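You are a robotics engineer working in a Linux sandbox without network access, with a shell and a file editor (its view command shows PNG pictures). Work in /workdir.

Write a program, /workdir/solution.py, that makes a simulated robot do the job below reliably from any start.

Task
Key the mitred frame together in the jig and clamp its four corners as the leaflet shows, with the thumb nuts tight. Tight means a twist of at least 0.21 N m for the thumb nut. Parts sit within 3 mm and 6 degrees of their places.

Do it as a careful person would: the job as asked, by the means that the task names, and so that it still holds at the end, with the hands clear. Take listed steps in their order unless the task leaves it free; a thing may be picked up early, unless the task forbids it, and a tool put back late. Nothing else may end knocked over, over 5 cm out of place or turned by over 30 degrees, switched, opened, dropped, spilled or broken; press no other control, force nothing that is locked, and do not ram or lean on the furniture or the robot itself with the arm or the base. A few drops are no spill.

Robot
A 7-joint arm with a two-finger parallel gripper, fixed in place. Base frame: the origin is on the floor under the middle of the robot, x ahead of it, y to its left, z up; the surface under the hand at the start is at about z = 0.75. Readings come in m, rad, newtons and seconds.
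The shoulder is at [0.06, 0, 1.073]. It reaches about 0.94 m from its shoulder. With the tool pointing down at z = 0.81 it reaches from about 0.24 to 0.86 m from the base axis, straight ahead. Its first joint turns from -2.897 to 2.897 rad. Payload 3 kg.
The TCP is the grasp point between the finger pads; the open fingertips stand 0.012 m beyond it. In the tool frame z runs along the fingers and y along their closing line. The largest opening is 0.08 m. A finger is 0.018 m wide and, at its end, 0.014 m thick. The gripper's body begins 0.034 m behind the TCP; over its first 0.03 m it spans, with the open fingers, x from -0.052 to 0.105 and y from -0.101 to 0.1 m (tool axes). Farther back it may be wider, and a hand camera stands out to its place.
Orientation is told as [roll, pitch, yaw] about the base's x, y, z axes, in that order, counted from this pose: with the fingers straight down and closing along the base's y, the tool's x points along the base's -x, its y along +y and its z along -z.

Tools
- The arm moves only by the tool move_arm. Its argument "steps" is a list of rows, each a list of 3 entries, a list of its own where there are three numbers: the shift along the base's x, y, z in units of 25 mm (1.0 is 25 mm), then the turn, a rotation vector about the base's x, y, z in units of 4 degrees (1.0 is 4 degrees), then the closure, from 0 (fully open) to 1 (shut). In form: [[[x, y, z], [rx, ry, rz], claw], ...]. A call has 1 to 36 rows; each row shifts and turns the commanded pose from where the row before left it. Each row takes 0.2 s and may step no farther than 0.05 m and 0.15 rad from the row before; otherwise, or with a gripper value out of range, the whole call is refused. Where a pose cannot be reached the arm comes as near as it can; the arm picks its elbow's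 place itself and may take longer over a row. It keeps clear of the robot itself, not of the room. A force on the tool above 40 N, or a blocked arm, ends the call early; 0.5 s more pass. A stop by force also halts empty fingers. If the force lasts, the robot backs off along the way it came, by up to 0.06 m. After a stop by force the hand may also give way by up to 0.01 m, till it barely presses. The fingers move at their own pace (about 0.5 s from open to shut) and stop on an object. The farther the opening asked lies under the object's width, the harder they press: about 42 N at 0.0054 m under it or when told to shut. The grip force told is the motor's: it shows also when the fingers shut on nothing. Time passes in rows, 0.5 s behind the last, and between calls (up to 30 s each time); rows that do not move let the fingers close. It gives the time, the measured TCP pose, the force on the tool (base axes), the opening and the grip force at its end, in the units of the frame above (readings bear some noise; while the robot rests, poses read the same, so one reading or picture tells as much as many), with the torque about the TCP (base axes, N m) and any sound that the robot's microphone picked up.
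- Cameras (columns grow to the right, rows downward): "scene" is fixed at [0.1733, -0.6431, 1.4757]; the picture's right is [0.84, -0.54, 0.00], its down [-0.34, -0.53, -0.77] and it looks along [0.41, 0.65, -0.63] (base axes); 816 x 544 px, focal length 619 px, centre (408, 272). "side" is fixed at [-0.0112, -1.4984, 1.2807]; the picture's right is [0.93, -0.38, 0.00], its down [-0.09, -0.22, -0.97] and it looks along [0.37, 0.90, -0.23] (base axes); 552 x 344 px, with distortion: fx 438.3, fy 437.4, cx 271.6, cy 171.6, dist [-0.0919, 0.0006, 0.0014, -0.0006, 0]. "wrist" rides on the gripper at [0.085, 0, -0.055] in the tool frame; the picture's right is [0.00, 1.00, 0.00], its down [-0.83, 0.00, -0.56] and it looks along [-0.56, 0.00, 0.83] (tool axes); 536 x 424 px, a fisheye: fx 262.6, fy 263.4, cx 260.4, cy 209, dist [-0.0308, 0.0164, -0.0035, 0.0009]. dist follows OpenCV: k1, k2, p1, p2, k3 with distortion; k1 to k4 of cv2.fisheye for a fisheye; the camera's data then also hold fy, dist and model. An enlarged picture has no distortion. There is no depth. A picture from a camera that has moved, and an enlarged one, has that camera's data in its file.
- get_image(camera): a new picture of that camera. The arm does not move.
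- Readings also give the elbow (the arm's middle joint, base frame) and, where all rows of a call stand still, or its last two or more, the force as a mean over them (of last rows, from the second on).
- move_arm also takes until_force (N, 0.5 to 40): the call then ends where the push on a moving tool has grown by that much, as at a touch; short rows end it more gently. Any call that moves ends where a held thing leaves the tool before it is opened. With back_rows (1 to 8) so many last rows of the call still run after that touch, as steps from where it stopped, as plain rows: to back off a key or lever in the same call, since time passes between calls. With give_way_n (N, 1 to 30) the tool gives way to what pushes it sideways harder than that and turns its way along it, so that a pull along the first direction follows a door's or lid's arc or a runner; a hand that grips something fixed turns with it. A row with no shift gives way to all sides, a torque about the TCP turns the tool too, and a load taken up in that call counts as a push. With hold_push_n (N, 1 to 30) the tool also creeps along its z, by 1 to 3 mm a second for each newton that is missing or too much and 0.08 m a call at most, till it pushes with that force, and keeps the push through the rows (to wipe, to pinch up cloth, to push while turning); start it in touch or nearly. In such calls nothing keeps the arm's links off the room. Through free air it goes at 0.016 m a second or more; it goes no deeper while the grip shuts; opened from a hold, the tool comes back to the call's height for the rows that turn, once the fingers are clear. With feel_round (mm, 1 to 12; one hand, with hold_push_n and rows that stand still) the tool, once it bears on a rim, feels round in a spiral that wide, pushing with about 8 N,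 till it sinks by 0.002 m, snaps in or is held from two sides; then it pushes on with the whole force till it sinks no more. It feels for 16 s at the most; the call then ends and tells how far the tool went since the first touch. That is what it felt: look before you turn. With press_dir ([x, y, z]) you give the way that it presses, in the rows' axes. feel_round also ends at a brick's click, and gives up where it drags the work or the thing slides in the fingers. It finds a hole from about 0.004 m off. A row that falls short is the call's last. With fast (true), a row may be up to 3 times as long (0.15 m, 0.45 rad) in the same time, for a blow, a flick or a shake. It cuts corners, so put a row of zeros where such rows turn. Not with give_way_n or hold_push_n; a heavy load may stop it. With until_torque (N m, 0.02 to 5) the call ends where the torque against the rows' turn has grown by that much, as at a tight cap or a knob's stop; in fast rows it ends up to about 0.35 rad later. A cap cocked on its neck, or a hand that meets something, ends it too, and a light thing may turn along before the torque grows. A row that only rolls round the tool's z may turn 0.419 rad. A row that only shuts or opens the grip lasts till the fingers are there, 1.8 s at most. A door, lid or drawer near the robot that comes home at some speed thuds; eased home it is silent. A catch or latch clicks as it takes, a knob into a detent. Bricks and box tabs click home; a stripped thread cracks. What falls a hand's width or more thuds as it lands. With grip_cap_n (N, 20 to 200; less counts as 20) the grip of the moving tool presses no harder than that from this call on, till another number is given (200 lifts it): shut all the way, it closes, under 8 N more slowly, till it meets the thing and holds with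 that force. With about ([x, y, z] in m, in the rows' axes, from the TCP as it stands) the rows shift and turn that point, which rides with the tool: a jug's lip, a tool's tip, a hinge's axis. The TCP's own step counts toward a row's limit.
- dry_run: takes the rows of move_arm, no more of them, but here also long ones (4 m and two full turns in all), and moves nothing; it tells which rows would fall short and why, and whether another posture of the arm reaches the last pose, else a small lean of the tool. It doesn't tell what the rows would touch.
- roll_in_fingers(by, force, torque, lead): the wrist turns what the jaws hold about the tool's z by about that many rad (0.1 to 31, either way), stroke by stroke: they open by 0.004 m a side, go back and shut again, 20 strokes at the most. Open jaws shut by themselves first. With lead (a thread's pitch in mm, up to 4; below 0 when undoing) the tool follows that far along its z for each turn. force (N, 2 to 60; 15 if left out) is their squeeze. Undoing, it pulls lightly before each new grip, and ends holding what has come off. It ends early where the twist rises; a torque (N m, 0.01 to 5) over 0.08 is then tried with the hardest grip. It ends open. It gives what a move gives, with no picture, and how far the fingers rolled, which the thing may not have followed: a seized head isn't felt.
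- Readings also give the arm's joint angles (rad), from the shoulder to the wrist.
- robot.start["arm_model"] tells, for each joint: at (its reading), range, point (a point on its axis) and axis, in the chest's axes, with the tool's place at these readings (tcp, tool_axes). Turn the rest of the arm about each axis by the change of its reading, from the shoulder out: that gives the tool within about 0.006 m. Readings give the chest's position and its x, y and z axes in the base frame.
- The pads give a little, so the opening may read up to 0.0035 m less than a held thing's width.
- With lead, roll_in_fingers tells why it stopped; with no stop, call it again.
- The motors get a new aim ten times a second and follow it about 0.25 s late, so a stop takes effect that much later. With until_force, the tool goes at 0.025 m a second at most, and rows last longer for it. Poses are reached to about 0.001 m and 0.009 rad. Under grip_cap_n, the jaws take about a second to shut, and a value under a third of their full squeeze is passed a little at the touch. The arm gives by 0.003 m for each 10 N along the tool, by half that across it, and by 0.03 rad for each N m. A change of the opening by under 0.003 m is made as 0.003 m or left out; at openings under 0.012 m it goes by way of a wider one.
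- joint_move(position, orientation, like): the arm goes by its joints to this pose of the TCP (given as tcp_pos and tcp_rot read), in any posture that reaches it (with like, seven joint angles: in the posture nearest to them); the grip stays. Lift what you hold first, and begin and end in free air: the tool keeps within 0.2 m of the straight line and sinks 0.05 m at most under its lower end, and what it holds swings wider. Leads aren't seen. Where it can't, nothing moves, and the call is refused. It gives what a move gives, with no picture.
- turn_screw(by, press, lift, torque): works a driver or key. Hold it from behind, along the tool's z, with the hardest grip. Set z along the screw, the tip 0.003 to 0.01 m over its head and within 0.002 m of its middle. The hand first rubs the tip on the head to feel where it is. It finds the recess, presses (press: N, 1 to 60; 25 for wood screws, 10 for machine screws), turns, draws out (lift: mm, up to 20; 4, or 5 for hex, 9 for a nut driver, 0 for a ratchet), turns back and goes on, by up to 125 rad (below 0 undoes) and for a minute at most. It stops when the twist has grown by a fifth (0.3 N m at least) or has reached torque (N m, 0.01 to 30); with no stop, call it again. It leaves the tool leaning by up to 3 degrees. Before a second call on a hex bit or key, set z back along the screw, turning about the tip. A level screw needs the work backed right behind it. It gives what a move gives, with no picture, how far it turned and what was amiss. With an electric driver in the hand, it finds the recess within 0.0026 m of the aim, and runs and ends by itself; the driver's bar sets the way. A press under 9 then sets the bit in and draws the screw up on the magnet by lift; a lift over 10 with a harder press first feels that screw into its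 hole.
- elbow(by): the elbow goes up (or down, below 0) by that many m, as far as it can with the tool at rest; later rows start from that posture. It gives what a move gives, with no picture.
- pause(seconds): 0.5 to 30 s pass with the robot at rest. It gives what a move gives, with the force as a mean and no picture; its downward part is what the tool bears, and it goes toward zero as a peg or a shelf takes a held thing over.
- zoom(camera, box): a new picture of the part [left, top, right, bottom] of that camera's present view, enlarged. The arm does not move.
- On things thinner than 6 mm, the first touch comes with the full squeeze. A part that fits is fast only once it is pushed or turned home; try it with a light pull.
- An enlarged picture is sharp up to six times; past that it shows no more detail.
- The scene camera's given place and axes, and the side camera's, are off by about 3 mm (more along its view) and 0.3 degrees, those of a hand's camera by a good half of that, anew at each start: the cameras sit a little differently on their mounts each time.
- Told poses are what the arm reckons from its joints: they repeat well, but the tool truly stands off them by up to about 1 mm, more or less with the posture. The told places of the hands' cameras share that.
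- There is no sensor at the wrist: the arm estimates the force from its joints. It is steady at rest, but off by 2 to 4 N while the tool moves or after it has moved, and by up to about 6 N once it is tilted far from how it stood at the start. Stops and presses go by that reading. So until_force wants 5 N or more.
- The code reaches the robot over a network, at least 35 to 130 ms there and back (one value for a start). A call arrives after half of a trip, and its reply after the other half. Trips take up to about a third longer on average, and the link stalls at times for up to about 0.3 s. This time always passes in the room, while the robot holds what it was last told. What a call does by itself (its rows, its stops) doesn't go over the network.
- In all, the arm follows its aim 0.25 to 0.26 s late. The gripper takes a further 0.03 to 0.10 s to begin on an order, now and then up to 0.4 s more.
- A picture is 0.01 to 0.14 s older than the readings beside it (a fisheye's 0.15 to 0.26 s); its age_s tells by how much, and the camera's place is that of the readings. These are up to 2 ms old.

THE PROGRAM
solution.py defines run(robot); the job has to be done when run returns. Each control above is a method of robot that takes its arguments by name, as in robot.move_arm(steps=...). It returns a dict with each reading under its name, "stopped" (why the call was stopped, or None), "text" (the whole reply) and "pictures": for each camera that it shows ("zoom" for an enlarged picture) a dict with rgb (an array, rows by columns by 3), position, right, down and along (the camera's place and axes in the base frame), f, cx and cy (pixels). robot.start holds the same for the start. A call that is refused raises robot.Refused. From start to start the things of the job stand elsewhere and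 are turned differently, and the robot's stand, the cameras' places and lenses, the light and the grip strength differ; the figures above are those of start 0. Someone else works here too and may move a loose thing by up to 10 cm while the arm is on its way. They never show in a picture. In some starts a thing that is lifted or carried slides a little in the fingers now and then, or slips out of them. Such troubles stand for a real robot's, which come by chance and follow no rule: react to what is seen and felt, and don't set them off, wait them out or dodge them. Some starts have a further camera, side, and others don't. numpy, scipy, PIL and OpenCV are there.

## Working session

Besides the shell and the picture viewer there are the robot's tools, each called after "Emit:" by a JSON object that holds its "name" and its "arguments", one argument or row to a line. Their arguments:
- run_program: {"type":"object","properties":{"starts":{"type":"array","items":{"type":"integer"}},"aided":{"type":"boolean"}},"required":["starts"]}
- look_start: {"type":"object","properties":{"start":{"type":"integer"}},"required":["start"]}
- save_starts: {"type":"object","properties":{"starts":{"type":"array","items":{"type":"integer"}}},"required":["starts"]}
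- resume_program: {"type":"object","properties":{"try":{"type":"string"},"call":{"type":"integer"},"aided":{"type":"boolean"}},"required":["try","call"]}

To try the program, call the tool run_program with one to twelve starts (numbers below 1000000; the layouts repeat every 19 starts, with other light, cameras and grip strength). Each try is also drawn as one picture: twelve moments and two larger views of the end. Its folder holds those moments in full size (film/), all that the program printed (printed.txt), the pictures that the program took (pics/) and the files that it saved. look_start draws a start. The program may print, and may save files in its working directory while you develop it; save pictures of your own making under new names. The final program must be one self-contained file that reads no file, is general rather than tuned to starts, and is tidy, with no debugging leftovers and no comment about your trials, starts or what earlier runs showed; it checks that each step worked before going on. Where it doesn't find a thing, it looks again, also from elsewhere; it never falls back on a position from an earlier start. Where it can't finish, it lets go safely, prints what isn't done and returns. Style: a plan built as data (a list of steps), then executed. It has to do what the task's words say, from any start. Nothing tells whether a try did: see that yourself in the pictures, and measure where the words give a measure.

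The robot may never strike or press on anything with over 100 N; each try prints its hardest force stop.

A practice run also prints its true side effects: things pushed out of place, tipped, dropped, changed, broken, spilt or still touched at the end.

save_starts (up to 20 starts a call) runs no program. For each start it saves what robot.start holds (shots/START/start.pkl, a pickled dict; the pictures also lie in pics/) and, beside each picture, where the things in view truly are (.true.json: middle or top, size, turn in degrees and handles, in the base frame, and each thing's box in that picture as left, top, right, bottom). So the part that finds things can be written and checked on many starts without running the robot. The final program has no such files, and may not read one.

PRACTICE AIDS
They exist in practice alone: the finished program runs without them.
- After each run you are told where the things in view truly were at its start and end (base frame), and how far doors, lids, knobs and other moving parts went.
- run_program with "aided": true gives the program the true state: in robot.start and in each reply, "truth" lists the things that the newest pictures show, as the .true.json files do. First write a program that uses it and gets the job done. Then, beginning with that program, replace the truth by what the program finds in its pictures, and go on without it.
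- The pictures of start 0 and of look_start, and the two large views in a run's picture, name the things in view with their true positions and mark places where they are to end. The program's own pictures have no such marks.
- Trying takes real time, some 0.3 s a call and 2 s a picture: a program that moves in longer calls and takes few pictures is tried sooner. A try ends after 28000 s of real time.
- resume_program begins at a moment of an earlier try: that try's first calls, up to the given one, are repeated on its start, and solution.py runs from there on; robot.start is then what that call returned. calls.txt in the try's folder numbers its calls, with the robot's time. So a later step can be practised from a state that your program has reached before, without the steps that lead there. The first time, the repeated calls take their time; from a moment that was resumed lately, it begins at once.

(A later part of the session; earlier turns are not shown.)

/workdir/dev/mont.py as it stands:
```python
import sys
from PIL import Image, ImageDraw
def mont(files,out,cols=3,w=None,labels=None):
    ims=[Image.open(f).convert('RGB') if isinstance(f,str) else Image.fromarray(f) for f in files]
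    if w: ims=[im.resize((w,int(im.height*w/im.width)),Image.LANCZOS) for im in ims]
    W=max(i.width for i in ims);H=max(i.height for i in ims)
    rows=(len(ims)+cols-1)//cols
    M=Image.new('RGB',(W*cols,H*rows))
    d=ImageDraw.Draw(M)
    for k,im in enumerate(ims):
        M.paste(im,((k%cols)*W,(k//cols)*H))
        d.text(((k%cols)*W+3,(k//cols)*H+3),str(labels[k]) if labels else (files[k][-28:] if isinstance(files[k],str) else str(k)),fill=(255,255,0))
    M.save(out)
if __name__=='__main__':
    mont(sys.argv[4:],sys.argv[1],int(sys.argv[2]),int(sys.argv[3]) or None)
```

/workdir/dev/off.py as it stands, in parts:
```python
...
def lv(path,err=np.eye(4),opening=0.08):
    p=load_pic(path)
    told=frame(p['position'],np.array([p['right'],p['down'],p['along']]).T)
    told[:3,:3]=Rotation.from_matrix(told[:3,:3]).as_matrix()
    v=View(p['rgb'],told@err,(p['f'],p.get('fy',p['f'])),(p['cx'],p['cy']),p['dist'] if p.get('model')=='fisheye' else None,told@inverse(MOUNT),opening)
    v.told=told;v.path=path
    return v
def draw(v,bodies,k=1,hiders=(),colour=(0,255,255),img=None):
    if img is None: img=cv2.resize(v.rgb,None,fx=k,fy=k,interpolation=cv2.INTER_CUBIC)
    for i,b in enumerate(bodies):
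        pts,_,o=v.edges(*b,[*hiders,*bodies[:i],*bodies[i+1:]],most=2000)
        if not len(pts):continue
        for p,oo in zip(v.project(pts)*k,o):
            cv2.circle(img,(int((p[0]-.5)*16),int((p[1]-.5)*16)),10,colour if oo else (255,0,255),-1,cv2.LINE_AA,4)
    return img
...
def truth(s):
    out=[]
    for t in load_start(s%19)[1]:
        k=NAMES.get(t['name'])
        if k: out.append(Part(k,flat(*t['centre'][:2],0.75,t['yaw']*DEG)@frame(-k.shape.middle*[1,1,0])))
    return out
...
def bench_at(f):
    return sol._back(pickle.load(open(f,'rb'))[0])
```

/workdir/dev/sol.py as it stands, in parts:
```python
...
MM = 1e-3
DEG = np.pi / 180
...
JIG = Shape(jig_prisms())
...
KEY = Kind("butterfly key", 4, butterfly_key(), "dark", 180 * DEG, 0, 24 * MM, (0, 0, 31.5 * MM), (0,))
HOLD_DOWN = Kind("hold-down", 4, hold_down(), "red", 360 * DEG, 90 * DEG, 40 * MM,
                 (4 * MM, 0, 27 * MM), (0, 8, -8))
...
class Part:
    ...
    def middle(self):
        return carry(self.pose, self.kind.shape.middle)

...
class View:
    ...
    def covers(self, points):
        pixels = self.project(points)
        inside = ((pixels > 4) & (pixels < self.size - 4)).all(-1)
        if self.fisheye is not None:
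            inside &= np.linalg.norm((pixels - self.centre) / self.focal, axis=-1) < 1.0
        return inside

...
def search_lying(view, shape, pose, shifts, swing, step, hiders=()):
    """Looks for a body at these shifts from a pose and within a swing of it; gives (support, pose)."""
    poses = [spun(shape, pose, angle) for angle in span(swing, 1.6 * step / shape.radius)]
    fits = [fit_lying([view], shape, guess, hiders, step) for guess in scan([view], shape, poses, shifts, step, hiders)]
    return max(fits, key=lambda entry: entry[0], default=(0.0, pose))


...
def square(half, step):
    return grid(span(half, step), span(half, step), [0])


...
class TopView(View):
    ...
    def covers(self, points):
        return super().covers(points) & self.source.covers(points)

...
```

```bash
cd /workdir; dev/lg 019_start7 755 935 130 "sight\|miss\|oddit\|slid" | head -60; ls runs/019_start7/snaps | sed -n '85,140p' | tr '\n' ' '; ls runs/019_start3/snaps | sed -n '15,60p' | tr '\n' ' '
```

```text
 757.5 DROPPED hold-down lean 38.728 jig axes [-0.0682,-0.2247,0.0715]
 757.5 SETBACK fit the far left hold-down the hold-down slipped out of the fingers
 766.7 pin hold-down 0.972 [-0.30 -0.04 0.00|0.0 0.0 -0.8]
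 773.8 picked hold-down [0.457,-0.3169,0.765] up [0.,0.,1.] lean [0.,-0.,0.] askew [0,0,0] reach 0.195 w 39.800 40.000 open 52.000
 779.1  held 1.00 hold-down [-0.64 -0.17 0.05|0.5 1.4 0.4] w 39.800
 781.5  held 0.99 hold-down [-0.70 -0.17 0.07|1.2 0.2 0.9] w 39.800
 783.4  held 0.97 hold-down [-0.75 -0.18 0.12|1.1 0.7 0.8] w 39.800
 785.3  held 0.98 hold-down [-0.71 -0.17 0.08|0.4 0.8 0.8] w 39.800
 787.2  held 0.98 hold-down [-0.68 -0.19 0.09|1.2 0.8 1.1] w 39.800
 791.3  lowered far left hold-down 0.209 [0.1, 1.4, 3.9] True
 794.3  check far left hold-down jig 0.62 part 0.90 [0.40 -0.28 -0.00|0.0 -0.0 1.6]
 794.3 checkpoint 460 fit the far right hold-down real 753.426
 799.0 pin hold-down 1.000 [-0.62 0.32 0.00|0.0 0.0 -0.3]
 805.4 picked hold-down [0.789,-0.2425,0.765] up [0.,0.,1.] lean [0.,-0.,0.] askew [0,0,0] reach 0.039 w 39.800 40.000 open 52.000
 814.4 DROPPED hold-down lean 0.000 jig axes [-0.0022,0.1683,0.0709]
 814.4 SETBACK fit the far right hold-down the hold-down slipped out of the fingers
 824.6 pin hold-down 0.986 [-0.41 -0.28 0.00|0.0 0.0 -0.7]
 831.4 picked hold-down [0.3828,-0.2126,0.765] up [0.,0.,1.] lean [0.,-0.,0.] askew [0,0,0] reach 0.074 w 39.800 40.000 open 52.00
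 835.9  held 0.98 hold-down [-0.30 0.81 -0.16|-0.6 2.9 -0.9] w 39.800
 838.2  held 0.95 hold-down [-0.27 0.80 -0.18|-0.1 3.6 -0.9] w 39.800
 840.1  held 0.94 hold-down [-0.27 0.80 -0.18|-0.1 4.2 -0.9] w 39.800
 842.0  held 0.96 hold-down [-0.27 0.80 -0.18|-0.0 4.0 -1.0] w 39.800
 846.3  lowered far right hold-down 0.402 [-0.2, -0.3, 2.6] True
 848.9  check far right hold-down jig 0.70 part 0.91 [-0.26 -0.04 0.00|-0.0 -0.0 -6.2]
 848.9 checkpoint 500 fit the near left hold-down real 806.325
 853.0 pin hold-down 0.979 [-0.56 -0.56 0.00|0.0 0.0 -1.0]
 859.9 picked hold-down [0.5714,-0.2097,0.765] up [0.,0.,1.] lean [0.,-0.,0.] askew [0,0,0] reach 0.238 w 39.800 40.000 open 52.00
 865.9  held 0.97 hold-down [0.01 0.12 -0.12|0.6 2.6 -0.4] w 39.800
 868.4  held 0.96 hold-down [0.00 0.12 -0.11|1.0 2.6 0.2] w 39.800
 870.3  held 0.96 hold-down [-0.01 0.13 -0.13|1.4 3.2 -0.0] w 39.800
 872.3  held 0.97 hold-down [-0.00 0.12 -0.11|0.9 2.6 0.3] w 39.800
 876.6  lowered near left hold-down 0.029 [1.2, 1.3, 2.4] True
 879.3  check near left hold-down jig 0.86 part 0.91 [0.25 1.03 0.00|0.0 0.0 -8.4]
 879.3 checkpoint 525 fit the near right hold-down real 841.957
 885.0 pin hold-down 0.801 [0.54 -0.07 0.00|0.0 0.0 0.7]
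 891.8 picked hold-down [0.7378,0.2914,0.765] up [0.,0.,1.] lean [0.,-0.,0.] askew [0,0,0] reach 0.069 w 39.800 40.000 open 52.000
 895.9  held 0.73 hold-down [-0.38 0.70 -0.36|0.3 6.7 -0.7] w 39.800
 898.7  held 0.73 hold-down [-0.39 0.70 -0.36|0.7 6.0 -1.1] w 39.800
 902.2  lowered near right hold-down 17.884 [-1.2, -1.3, 2.2] True
 919.5  felt near right hold-down 16.584 02, 0.0002, 1.0]]
 921.1 SETBACK fit the near right hold-down the hold-down does not go into its place
 921.1  held 0.70 hold-down [-0.38 0.61 -0.31|0.8 3.3 -0.6] w 39.800
 923.1  held 0.73 hold-down [-0.36 0.70 -0.37|0.7 4.6 -1.3] w 39.800
 926.0  held 0.74 hold-down [-0.39 0.69 -0.35|0.6 4.9 -1.6] w 39.800
 929.5  lowered near right hold-down 18.172 [-1.0, 0.4, 3.0] True
085_00734_sight.jpg 086_00740_check.jpg 087_00744_pin.jpg 088_00761_id_0.99.jpg 089_00766_pin.jpg 090_00779_sight.jpg 091_00781_sight.jpg 092_00783_sight.jpg 093_00785_sight.jpg 094_00787_sight.jpg 095_00794_check.jpg 096_00799_pin.jpg 097_00817_id_0.77.jpg 098_00824_pin.jpg 099_00835_sight.jpg 100_00838_sight.jpg 101_00840_sight.jpg 102_00842_sight.jpg 103_00848_check.jpg 104_00853_pin.jpg 105_00865_sight.jpg 106_00868_sight.jpg 107_00870_sight.jpg 108_00872_sight.jpg 109_00879_check.jpg 110_00885_pin.jpg 111_00895_sight.jpg 112_00898_sight.jpg 113_00923_sight.jpg 114_00926_sight.jpg 115_00961_id_0.73.jpg 116_00966_pin.jpg 117_00976_sight.jpg 118_00978_sight.jpg 119_00996_sight.jpg 120_00999_sight.jpg 121_01001_sight.jpg 122_01003_sight.jpg 123_01039_id_0.74.jpg 124_01044_pin.jpg 125_01054_sight.jpg 126_01057_sight.jpg 127_01059_sight.jpg 128_01061_sight.jpg 129_01064_sight.jpg 130_01084_sight.jpg 131_01087_sight.jpg 132_01089_sight.jpg 133_01121_id_0.74.jpg 134_01126_pin.jpg 135_01135_sight.jpg 136_01138_sight.jpg 137_01140_sight.jpg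 138_01165_sight.jpg 139_01167_sight.jpg 140_01170_sight.jpg 015_00046_id_0.86.jpg 016_00046_id_0.98.jpg 017_00055_id_0.96.jpg 018_00065_pin.jpg 019_00130_stray_0.57.jpg 020_00130_stray_0.57.jpg 021_00130_stray_0.57.jpg 022_00179_stray_0.43.jpg 023_00179_stray_0.43.jpg 024_00179_stray_0.43.jpg 025_00229_stray_0.45.jpg 026_00229_stray_0.45.jpg 027_00229_stray_0.45.jpg 028_00308_stray_0.85.jpg 029_00308_stray_0.85.jpg 030_00308_stray_0.85.jpg 031_00346_pin.jpg 032_00382_id_0.61.jpg 033_00382_id_0.64.jpg 034_00403_id_0.95.jpg 035_00423_stray_0.77.jpg 036_00423_stray_0.77.jpg 037_00423_stray_0.77.jpg 038_00455_pin.jpg 039_00466_sight.jpg 040_00468_sight.jpg 041_00469_sight.jpg 042_00471_sight.jpg 043_00472_sight.jpg 044_00477_check.jpg 045_00483_pin.jpg 046_00524_id_0.93.jpg 047_00535_id_0.94.jpg 048_00555_stray_0.25.jpg 049_00555_stray_0.25.jpg 050_00555_stray_0.25.jpg 051_00592_id_0.60.jpg 052_00629_id_0.96.jpg 053_00634_id_1.00.jpg 054_00634_id_0.98.jpg 055_00655_stray_0.27.jpg 056_00655_stray_0.27.jpg 057_00655_stray_0.27.jpg 058_00702_stray_0.27.jpg 059_00702_stray_0.27.jpg 060_00702_stray_0.27.jpg 
```

```bash
cd /workdir; S=runs/019_start7/snaps; T=runs/019_start3/snaps; dev/lg 019_start3 308 660 170 "sight\|held\|miss\|oddit" | head -32; dev/py - <<'E'
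from off import *
import glob
S='runs/019_start7/snaps/';T='runs/019_start3/snaps/'
f=[S+'110_00885_pin.jpg',S+'112_00898_sight.jpg']+sorted(glob.glob(S+'*stray_0.76*')+glob.glob(S+'*stray_0.77*'))[:2]+sorted(glob.glob(T+'019*')+glob.glob(T+'020*')+glob.glob(T+'028*')+glob.glob(T+'031*')+glob.glob(T+'032*')+glob.glob(T+'035*')+glob.glob(T+'048*')+glob.glob(T+'051*'))
mont(f,'viz/m.png',4,420)
E
```

```text
 308.4 make out long moulding 0.846 [0.7043,0.1596,0.785] up [-0.0035,1.,-0.0029] blob 1939 [0.7192,0.1496,0.774]
 346.5 pin long moulding 0.915 [-0.45 -0.00 0.37|0.0 -1.6 0.0]
 361.9 picked long moulding [0.7037,0.1597,0.785] up [-0.0035,1.,-0.0029] lean [0.,-0.,0.] askew [-0.002,0.0021,0.] reach 0.146 w 17.700 18.000 open 30.106 err [0.0511,0.
 368.6 put down long moulding [0.4051,0.1728,0.7841] up [-0.1711,0.7554,0.6325] lean [-0.2824,0.658,0.] -4.175
 382.5 gone hold-down [0.5512,-0.1789,0.765] 0.738
 382.5 gone hold-down [0.4294,-0.218,0.765] 0.450
 403.1 gone butterfly key [0.7038,-0.308,0.7644] 0.897
 423.1 make out long moulding 0.774 [0.389,0.1652,0.7684] up [-0.0184,0.9998,0.0087] blob 1366 [0.4025,0.1521,0.7685]
 455.7 pin long moulding 0.760 [-0.48 -1.93 0.00|0.0 0.0 0.2]
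 461.9 picked long moulding [0.6368,0.3396,0.759] up [0.,0.,1.] lean [0.,-0.,0.] askew [0,0,0] reach 0.143 w 35.400 36.000 open 48.000 err [-0.5047,0.1631,-0.4209] [0.1, 
 474.4  lowered far long moulding -0.814 [-0.7, -0.4, 1.0] True
 477.2  check far long moulding jig 0.94 part 0.74 [0.73 0.19 0.00|-0.0 -0.0 2.6]
 477.2 checkpoint 207 fit the near long moulding real 481.905
 483.1 pin long moulding 0.917 [-0.70 -0.01 0.24|-0.0 0.0 0.0]
 491.4 picked long moulding [0.3884,0.1656,0.7684] up [-0.0184,0.9998,0.0087] lean [0.,-0.,0.] askew [0.005,-0.0071,0.] reach 0.055 w 17.700 18.000 open 30.345 err [0.025
 499.9 put down long moulding [0.4017,0.1613,0.7863] up [-0.1905,0.7489,0.6347] lean [0.7126,-0.0707,0.] -3.349
 524.4 gone butterfly key [0.6994,-0.3032,0.7644] 0.838
 535.6 gone butterfly key [0.7036,-0.3091,0.7644] 0.066
 555.8 make out long moulding 0.249 [0.4806,0.1932,0.7941] up [-0.8231,-0.565,0.0565] blob 379 [0.4934,0.193,0.775]
 599.7 gone long moulding [0.3968,0.1983,0.759] 0.107
 599.7 SETBACK fit the near long moulding the long moulding is not where it was
 629.2 gone hold-down [0.5494,-0.1733,0.765] 0.053
 629.2 gone butterfly key [0.6989,-0.3021,0.7644] 0.853
 634.6 gone hold-down [0.4291,-0.2134,0.765] 0.359
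 655.0 make out long moulding 0.269 [0.4614,0.1859,0.7661] up [-0.5829,-0.8115,-0.0416] blob 551 [0.4922,0.1909,0.7773]
```

View /workdir/viz/m.png

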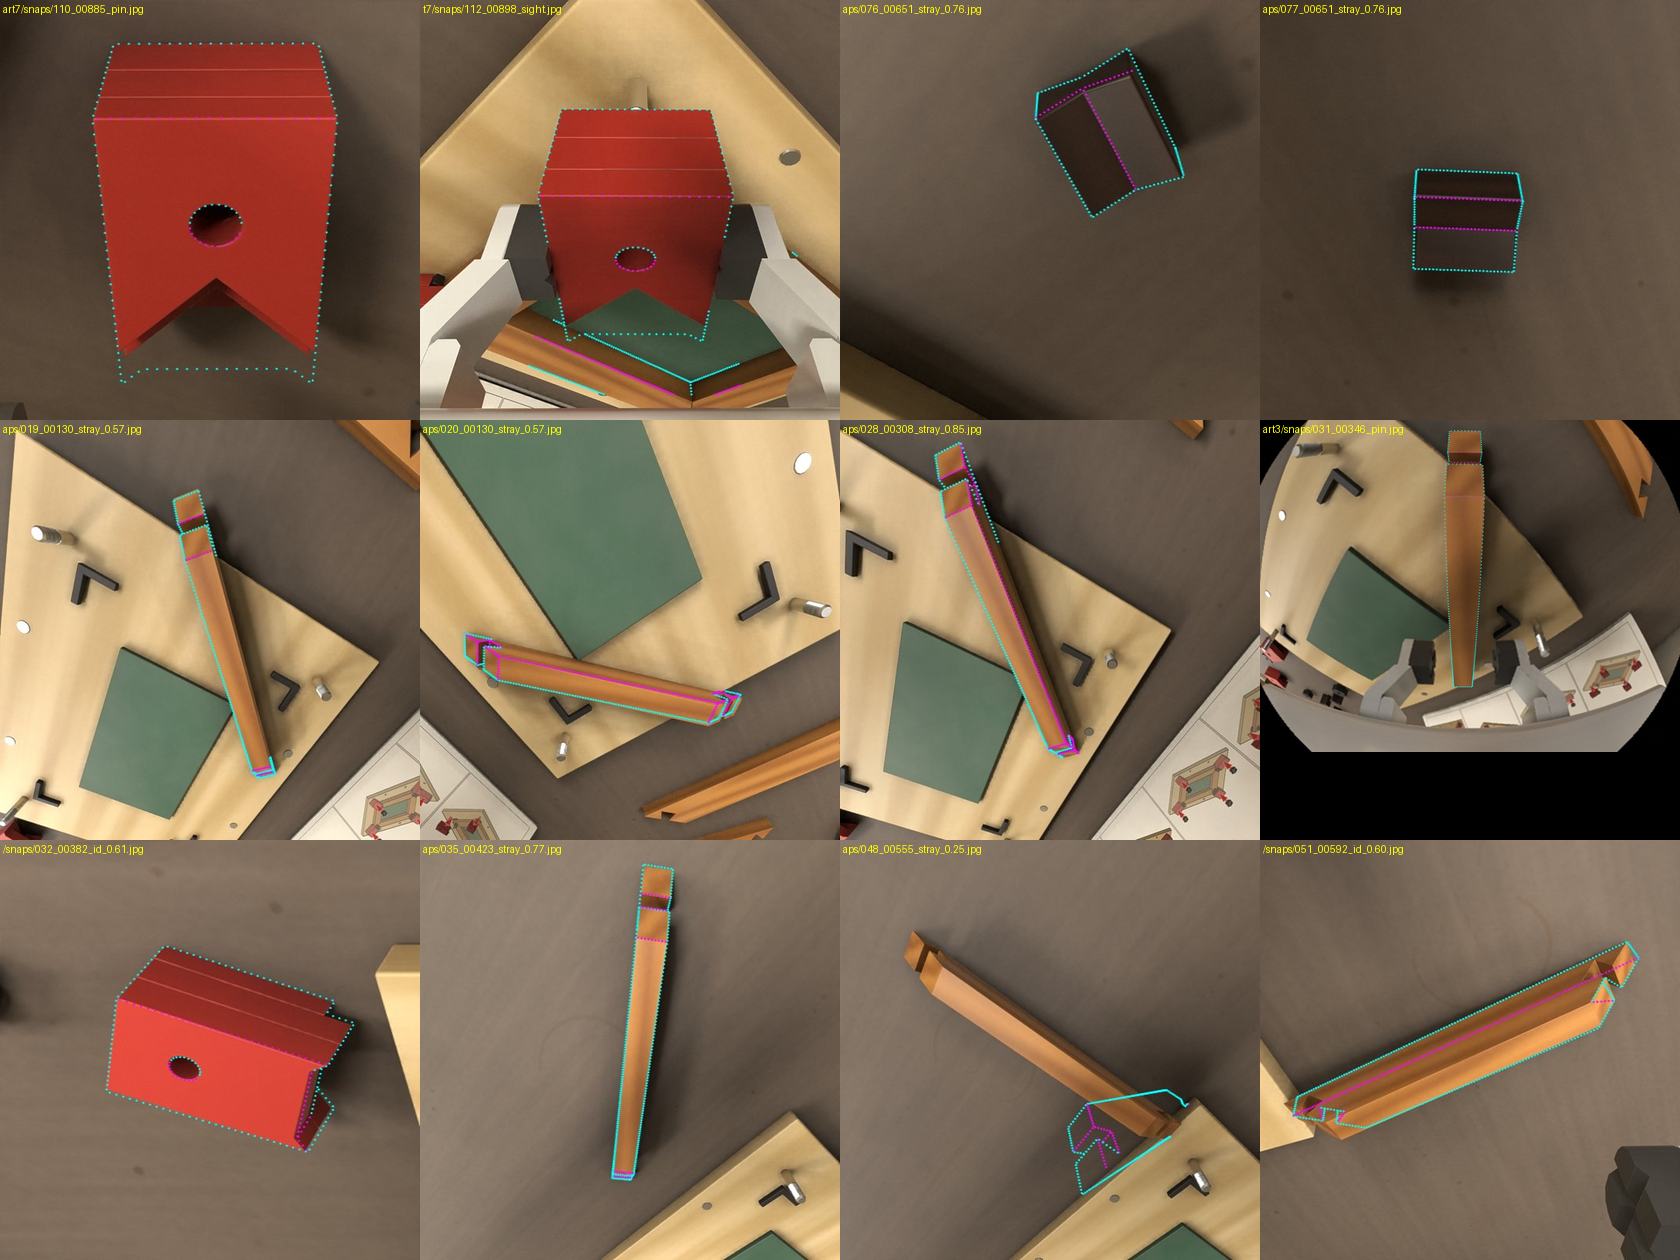

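```bash
cd /workdir; grep " cal " runs/019_start*/log.txt runs/018_start3/log.txt; awk '$1>=368 && $1<=404' runs/019_start3/log.txt | cut -c1-120 | grep -v "0\.[0-4][0-9][0-9] 0\.[0-9]*$" | head -50; awk '$2>=366 && $2<=384' runs/019_start3/calls.txt | head -20; ls runs/019_start3/pics | sed -n '1,4p'
```

```text
runs/019_start3/log.txt:  21.6 cal [0.6647,0.048,0.768] 0.004 [-0.33,0.01,1.22] 0.890
runs/019_start7/log.txt:  25.7 cal [0.7158,0.0503,0.768] 0.003 [0.94,-0.17,-2.84] 0.891
runs/018_start3/log.txt:  20.9 cal [0.6647,0.0482,0.768] 0.004 [-0.6086,0.0335,1.1455] 0.874
 368.6 put down long moulding [0.4051,0.1728,0.7841] up [-0.1711,0.7554,0.6325] lean [-0.2824,0.658,0.] -4.175
 376.9   still long moulding 0.701 2.248
 382.5   still hold-down 0.738 5.464
 382.5 gone hold-down [0.5512,-0.1789,0.765] 0.738
 382.5   still hold-down 0.450 4.316
 382.5 gone hold-down [0.4294,-0.218,0.765] 0.450
 382.5   patch red [0.5507,-0.1779,0.765] 1102 hold-down 0.611 0.893
 382.5   patch red [0.4328,-0.22,0.765] 866 hold-down 0.636 0.839
 389.2   still long moulding 0.569 1.313
 389.2   still short moulding 0.728 1.271
 394.1   still long moulding 0.540 2.705
 394.1   still short moulding 0.718 1.173
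 394.1   still short moulding 0.741 1.084
 398.8   still butterfly key 0.794 0.061
 398.8   still butterfly key 0.759 0.536
 398.8   still butterfly key 0.919 0.207
 398.8   still thumb nut 0.608 2.102
 398.8   still long moulding 0.830 4.012
 403.1   still butterfly key 0.897 6.488
 403.1 gone butterfly key [0.7038,-0.308,0.7644] 0.897
 403.1   still hold-down 0.803 1.308
 403.1   still thumb nut 0.817 1.886
 403.1   still thumb nut 0.953 1.278
 403.1   still hold-down 0.879 4.645
 403.1   still hold-down 0.759 3.518
 403.1   patch dark [0.6984,-0.3025,0.765] 283 butterfly key 0.949 0.796
147 368.6 s move_arm
148 369.5 s move_arm
149 371.1 s move_arm
150 376.9 s move_arm
151 377.0 s get_image
152 377.2 s zoom
153 378.3 s zoom
154 379.1 s zoom
155 379.7 s zoom
156 382.5 s move_arm
157 382.6 s get_image
158 382.8 s zoom
159 383.9 s zoom
000_scene.json
000_scene.png
000_side.json
000_side.png
```

```bash
cd /workdir; cat > dev/t_cal.py <<'E'
from off import *
for r in sorted(glob.glob('runs/01[89]_start*')):
    f=sorted(glob.glob(r+'/ck/*.pkl'),key=lambda s:int(os.path.basename(s)[:-4]))[1]
    ce=pickle.load(open(f,'rb'))[2]
    print(r,ce[:3,3]*1e3,Rotation.from_matrix(ce[:3,:3]).as_rotvec()/DEG)
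r='runs/019_start3'
f=sorted(glob.glob(r+'/ck/*.pkl'),key=lambda s:int(os.path.basename(s)[:-4]))[2]
ce=pickle.load(open(f,'rb'))[2]; b=bench_at(f)
print([ (p.kind.name[:4],p.middle[:2].round(4)) for p in b.loose if p.kind is HOLD_DOWN])
print(sorted(os.listdir(r+'/pics'))[200:260:2])
E
dev/py dev/t_cal.py
```

```text
runs/018_start1 [ 1.17  -0.172 -2.925] [-0.148 -0.134 -0.091]
runs/018_start17 [ 2.161 -0.499 -0.172] [ 0.052  0.028 -0.013]
runs/018_start2 [-0.255 -1.639  2.508] [-0.114 -0.021  0.004]
runs/018_start3 [-0.609  0.033  1.145] [-0.049  0.035 -0.008]
runs/018_start5 [-0.344  1.768  0.826] [-0.012 -0.112 -0.07 ]
runs/018_start7 [ 1.013 -0.332 -2.876] [ 0.044 -0.026 -0.027]
runs/019_start3 [-0.333  0.009  1.217] [-0.059 -0.043 -0.022]
runs/019_start7 [ 0.944 -0.169 -2.836] [ 0.067 -0.007 -0.04 ]
[('hold', array([ 0.848, -0.414])), ('hold', array([ 0.551, -0.179])), ('hold', array([ 0.557, -0.391])), ('hold', array([ 0.429, -0.218]))]
['181_zoom.json', '182_zoom.json', '184_wrist.json', '185_zoom.json', '186_zoom.json', '187_zoom.json', '188_zoom.json', '191_wrist.json', '192_zoom.json', '193_zoom.json', '195_wrist.json', '196_zoom.json', '198_wrist.json', '200_wrist.json', '201_zoom.json', '204_wrist.json', '205_zoom.json', '207_wrist.json', '208_zoom.json', '210_wrist.json', '211_zoom.json', '213_wrist.json', '214_zoom.json', '217_wrist.json', '218_wrist.json', '220_wrist.json', '225_wrist.json', '227_wrist.json', '229_wrist.json', '231_wrist.json']
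```

```bash
cd /workdir; cat > dev/t_cal2.py <<'E'
from off import *
r='runs/019_start3'
f=sorted(glob.glob(r+'/ck/*.pkl'),key=lambda s:int(os.path.basename(s)[:-4]))[2]
ce=pickle.load(open(f,'rb'))[2]; b=bench_at(f)
tr=truth(3)
ims=[]
for p in sorted(glob.glob(r+'/pics/1[5-7]*.png'))[:40]:
    v=lv(p,ce)
    if v.fisheye is None and '158' not in p and '159' not in p: continue
    out=[]
    for t in tr:
        if t.kind in (HOLD_DOWN,KEY) and v.covers(t.middle[None])[0] and np.linalg.norm(t.middle-v.eye)<0.6:
            s,pose=search_lying(v,t.kind.shape,t.pose,square(12*MM,1.5*MM),3*DEG,1.5*MM)
            out.append('%s d%.2f s%.2f %s'%(t.kind.name[0],np.linalg.norm(t.middle-v.eye),s,((pose-t.pose)[:2,3]*1e3).round(1)))
    if out: print(p[-14:],v.eye,out[:4])
    if '157' in p or '158' in p: ims.append(draw(v,[t.body for t in tr[4:]]+[(JIG,b.jig)],2 if v.fisheye is not None else 1))
mont(ims,'viz/m.png',2)
E
dev/py dev/t_cal2.py
```

```text
/150_wrist.png [ 0.39  -0.381  1.024] ['b d0.44 s0.71 [-2.4 -0.6]', 'h d0.37 s0.86 [-1.8 -1. ]', 'b d0.53 s0.91 [-2.1  0.3]', 'h d0.31 s0.87 [-0.4 -0.8]']
/153_wrist.png [0.721 0.226 1.02 ] ['b d0.52 s0.00 [0. 0.]', 'h d0.51 s0.58 [2.2 0.7]', 'b d0.53 s0.68 [1.4 2.5]', 'h d0.59 s0.44 [4.5 0.2]']
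/159_wrist.png [0.843 0.146 1.022] ['b d0.47 s0.73 [2.1 0.6]', 'h d0.51 s0.67 [1.9 0. ]']
/163_wrist.png [0.633 0.23  0.896] ['b d0.48 s0.00 [0. 0.]', 'h d0.44 s0.50 [1.  2.2]', 'b d0.51 s0.11 [-6.7 11.7]', 'b d0.56 s0.00 [0. 0.]']
/165_wrist.png [0.633 0.23  0.896] ['b d0.48 s0.00 [0. 0.]', 'h d0.44 s0.50 [1. 2.]', 'b d0.51 s0.13 [-6.6 11.8]', 'b d0.56 s0.00 [0. 0.]']
/178_wrist.png [0.308 0.18  1.094] ['h d0.55 s0.69 [-3.2  6.6]', 'h d0.53 s0.71 [-0.4  5.2]']Traceback (most recent call last):
  File "/workdir/dev/t_cal2.py", line 17, in <module>
    mont(ims,'viz/m.png',2)
    ~~~~^^^^^^^^^^^^^^^^^^^
  File "/workdir/dev/mont.py", line 6, in mont
    W=max(i.width for i in ims);H=max(i.height for i in ims)
ValueError: max() iterable argument is empty
```

View /workdir/viz/m.png

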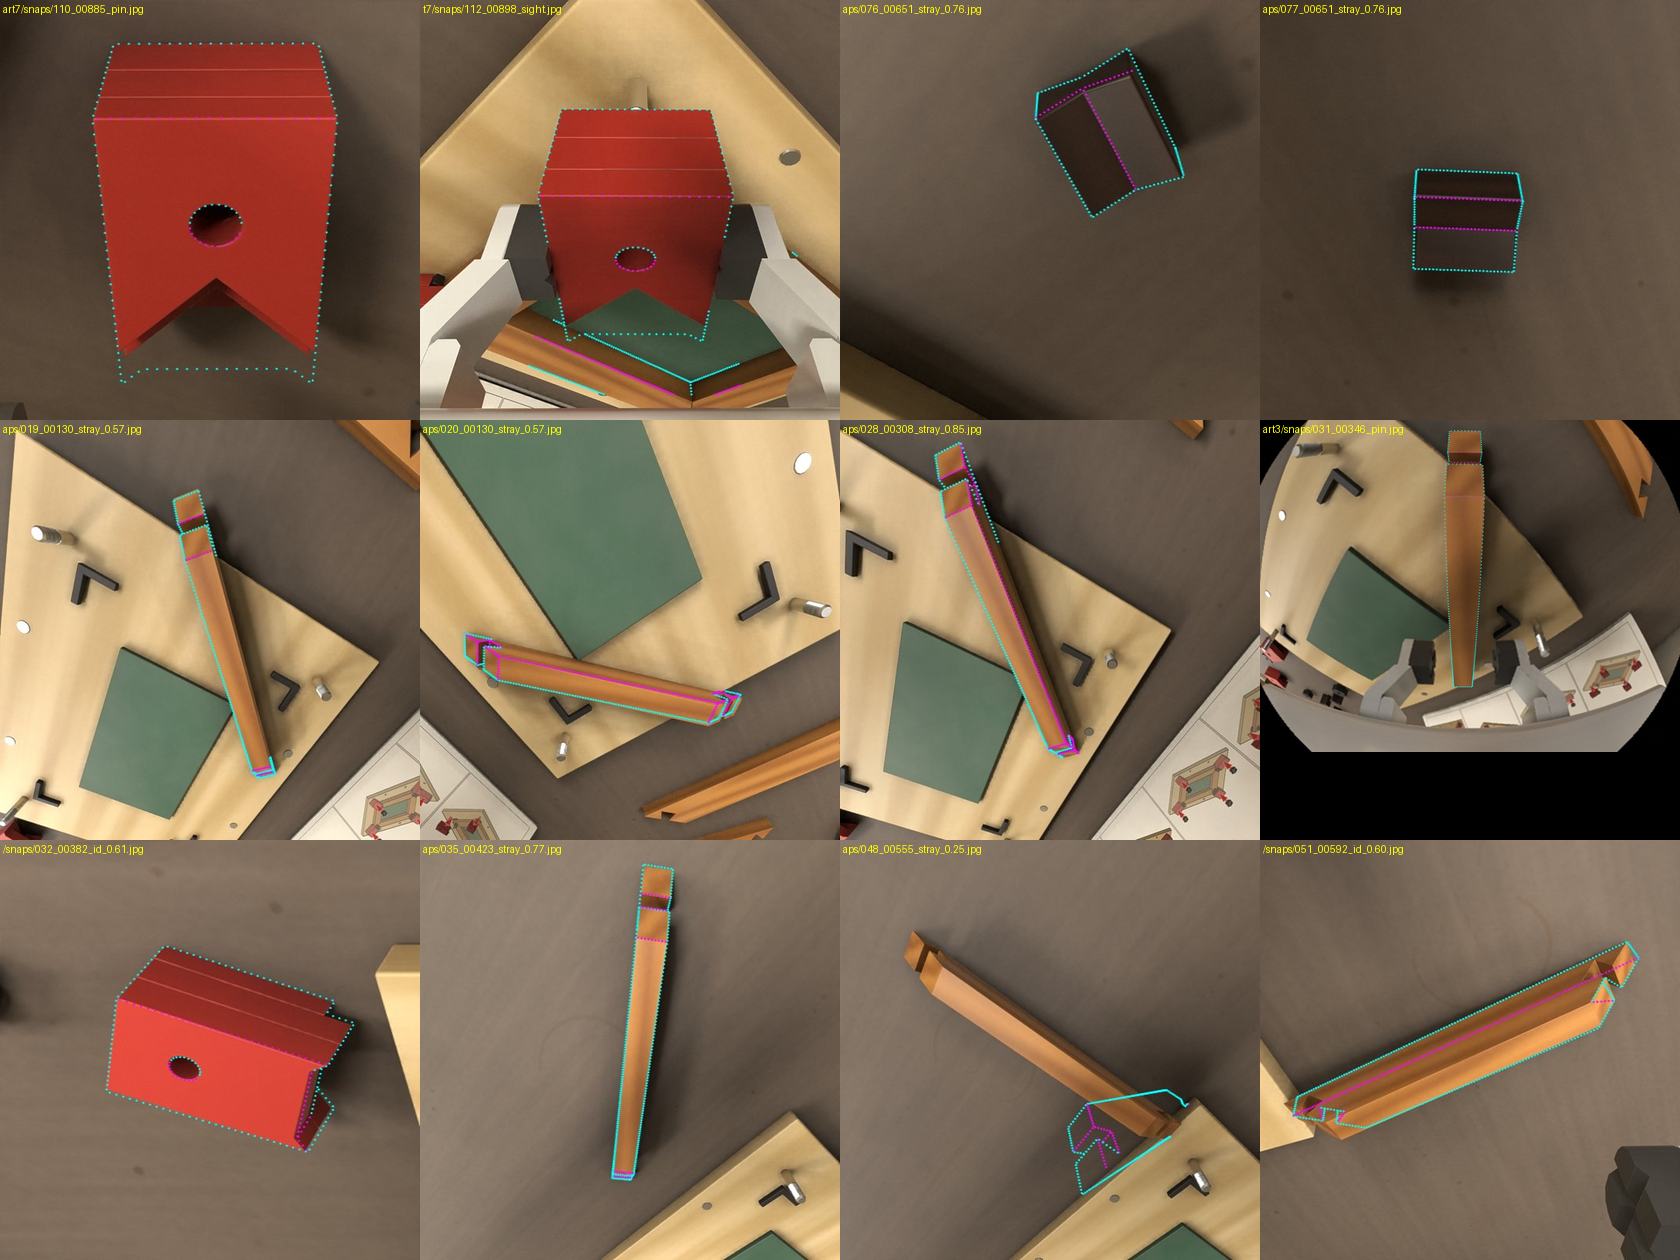

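```bash
cd /workdir; ls; wc -l src/*; ls runs | tail -20; cat dev/conf.json; cat dev/build.py
```

```text
dev
pics
runs
shots
solution.py
src
start0
viz
  203 src/a_geom.py
  172 src/b_parts.py
  357 src/c_vision.py
  154 src/d_arm.py
  277 src/e_bench.py
  180 src/f_grips.py
  387 src/g_worker.py
   39 src/h_plan.py
 1769 total
009_start5
010_start0
011_start0
012_start0
013_start0
013_start17
013_start2
013_start5
014_start0
015_start0
016_start0
017_start0
018_start1
018_start17
018_start2
018_start3
018_start5
018_start7
019_start3
019_start7
{"drop_p":{"long moulding":0.5,"short moulding":0.6,"butterfly key":0.7,"hold-down":0.5,"thumb nut":0.7}}
import sys,glob,os,re
src=''.join(open(f).read() for f in sorted(glob.glob('/workdir/src/[a-z]_*.py')))
hooks=open('/workdir/dev/hooks.py').read()
devsrc=''.join(l for l in src.splitlines(True) if not l.rstrip().endswith('#final'))
open('/workdir/dev/sol.py','w').write(devsrc+hooks)
if len(sys.argv)>1:
    out=devsrc+hooks
    if sys.argv[1]=='dev': pass
    elif sys.argv[1].endswith('.pkl'): out+=f"\nDEV['resume']={os.path.abspath(sys.argv[1])!r}\n"
    else: out+=open(f'/workdir/dev/tail_{sys.argv[1]}.py').read()
else:
    out=''.join(l.replace('  #final','') for l in src.splitlines(True) if not l.rstrip().endswith('#dev'))
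open('/workdir/solution.py','w').write(out)
```

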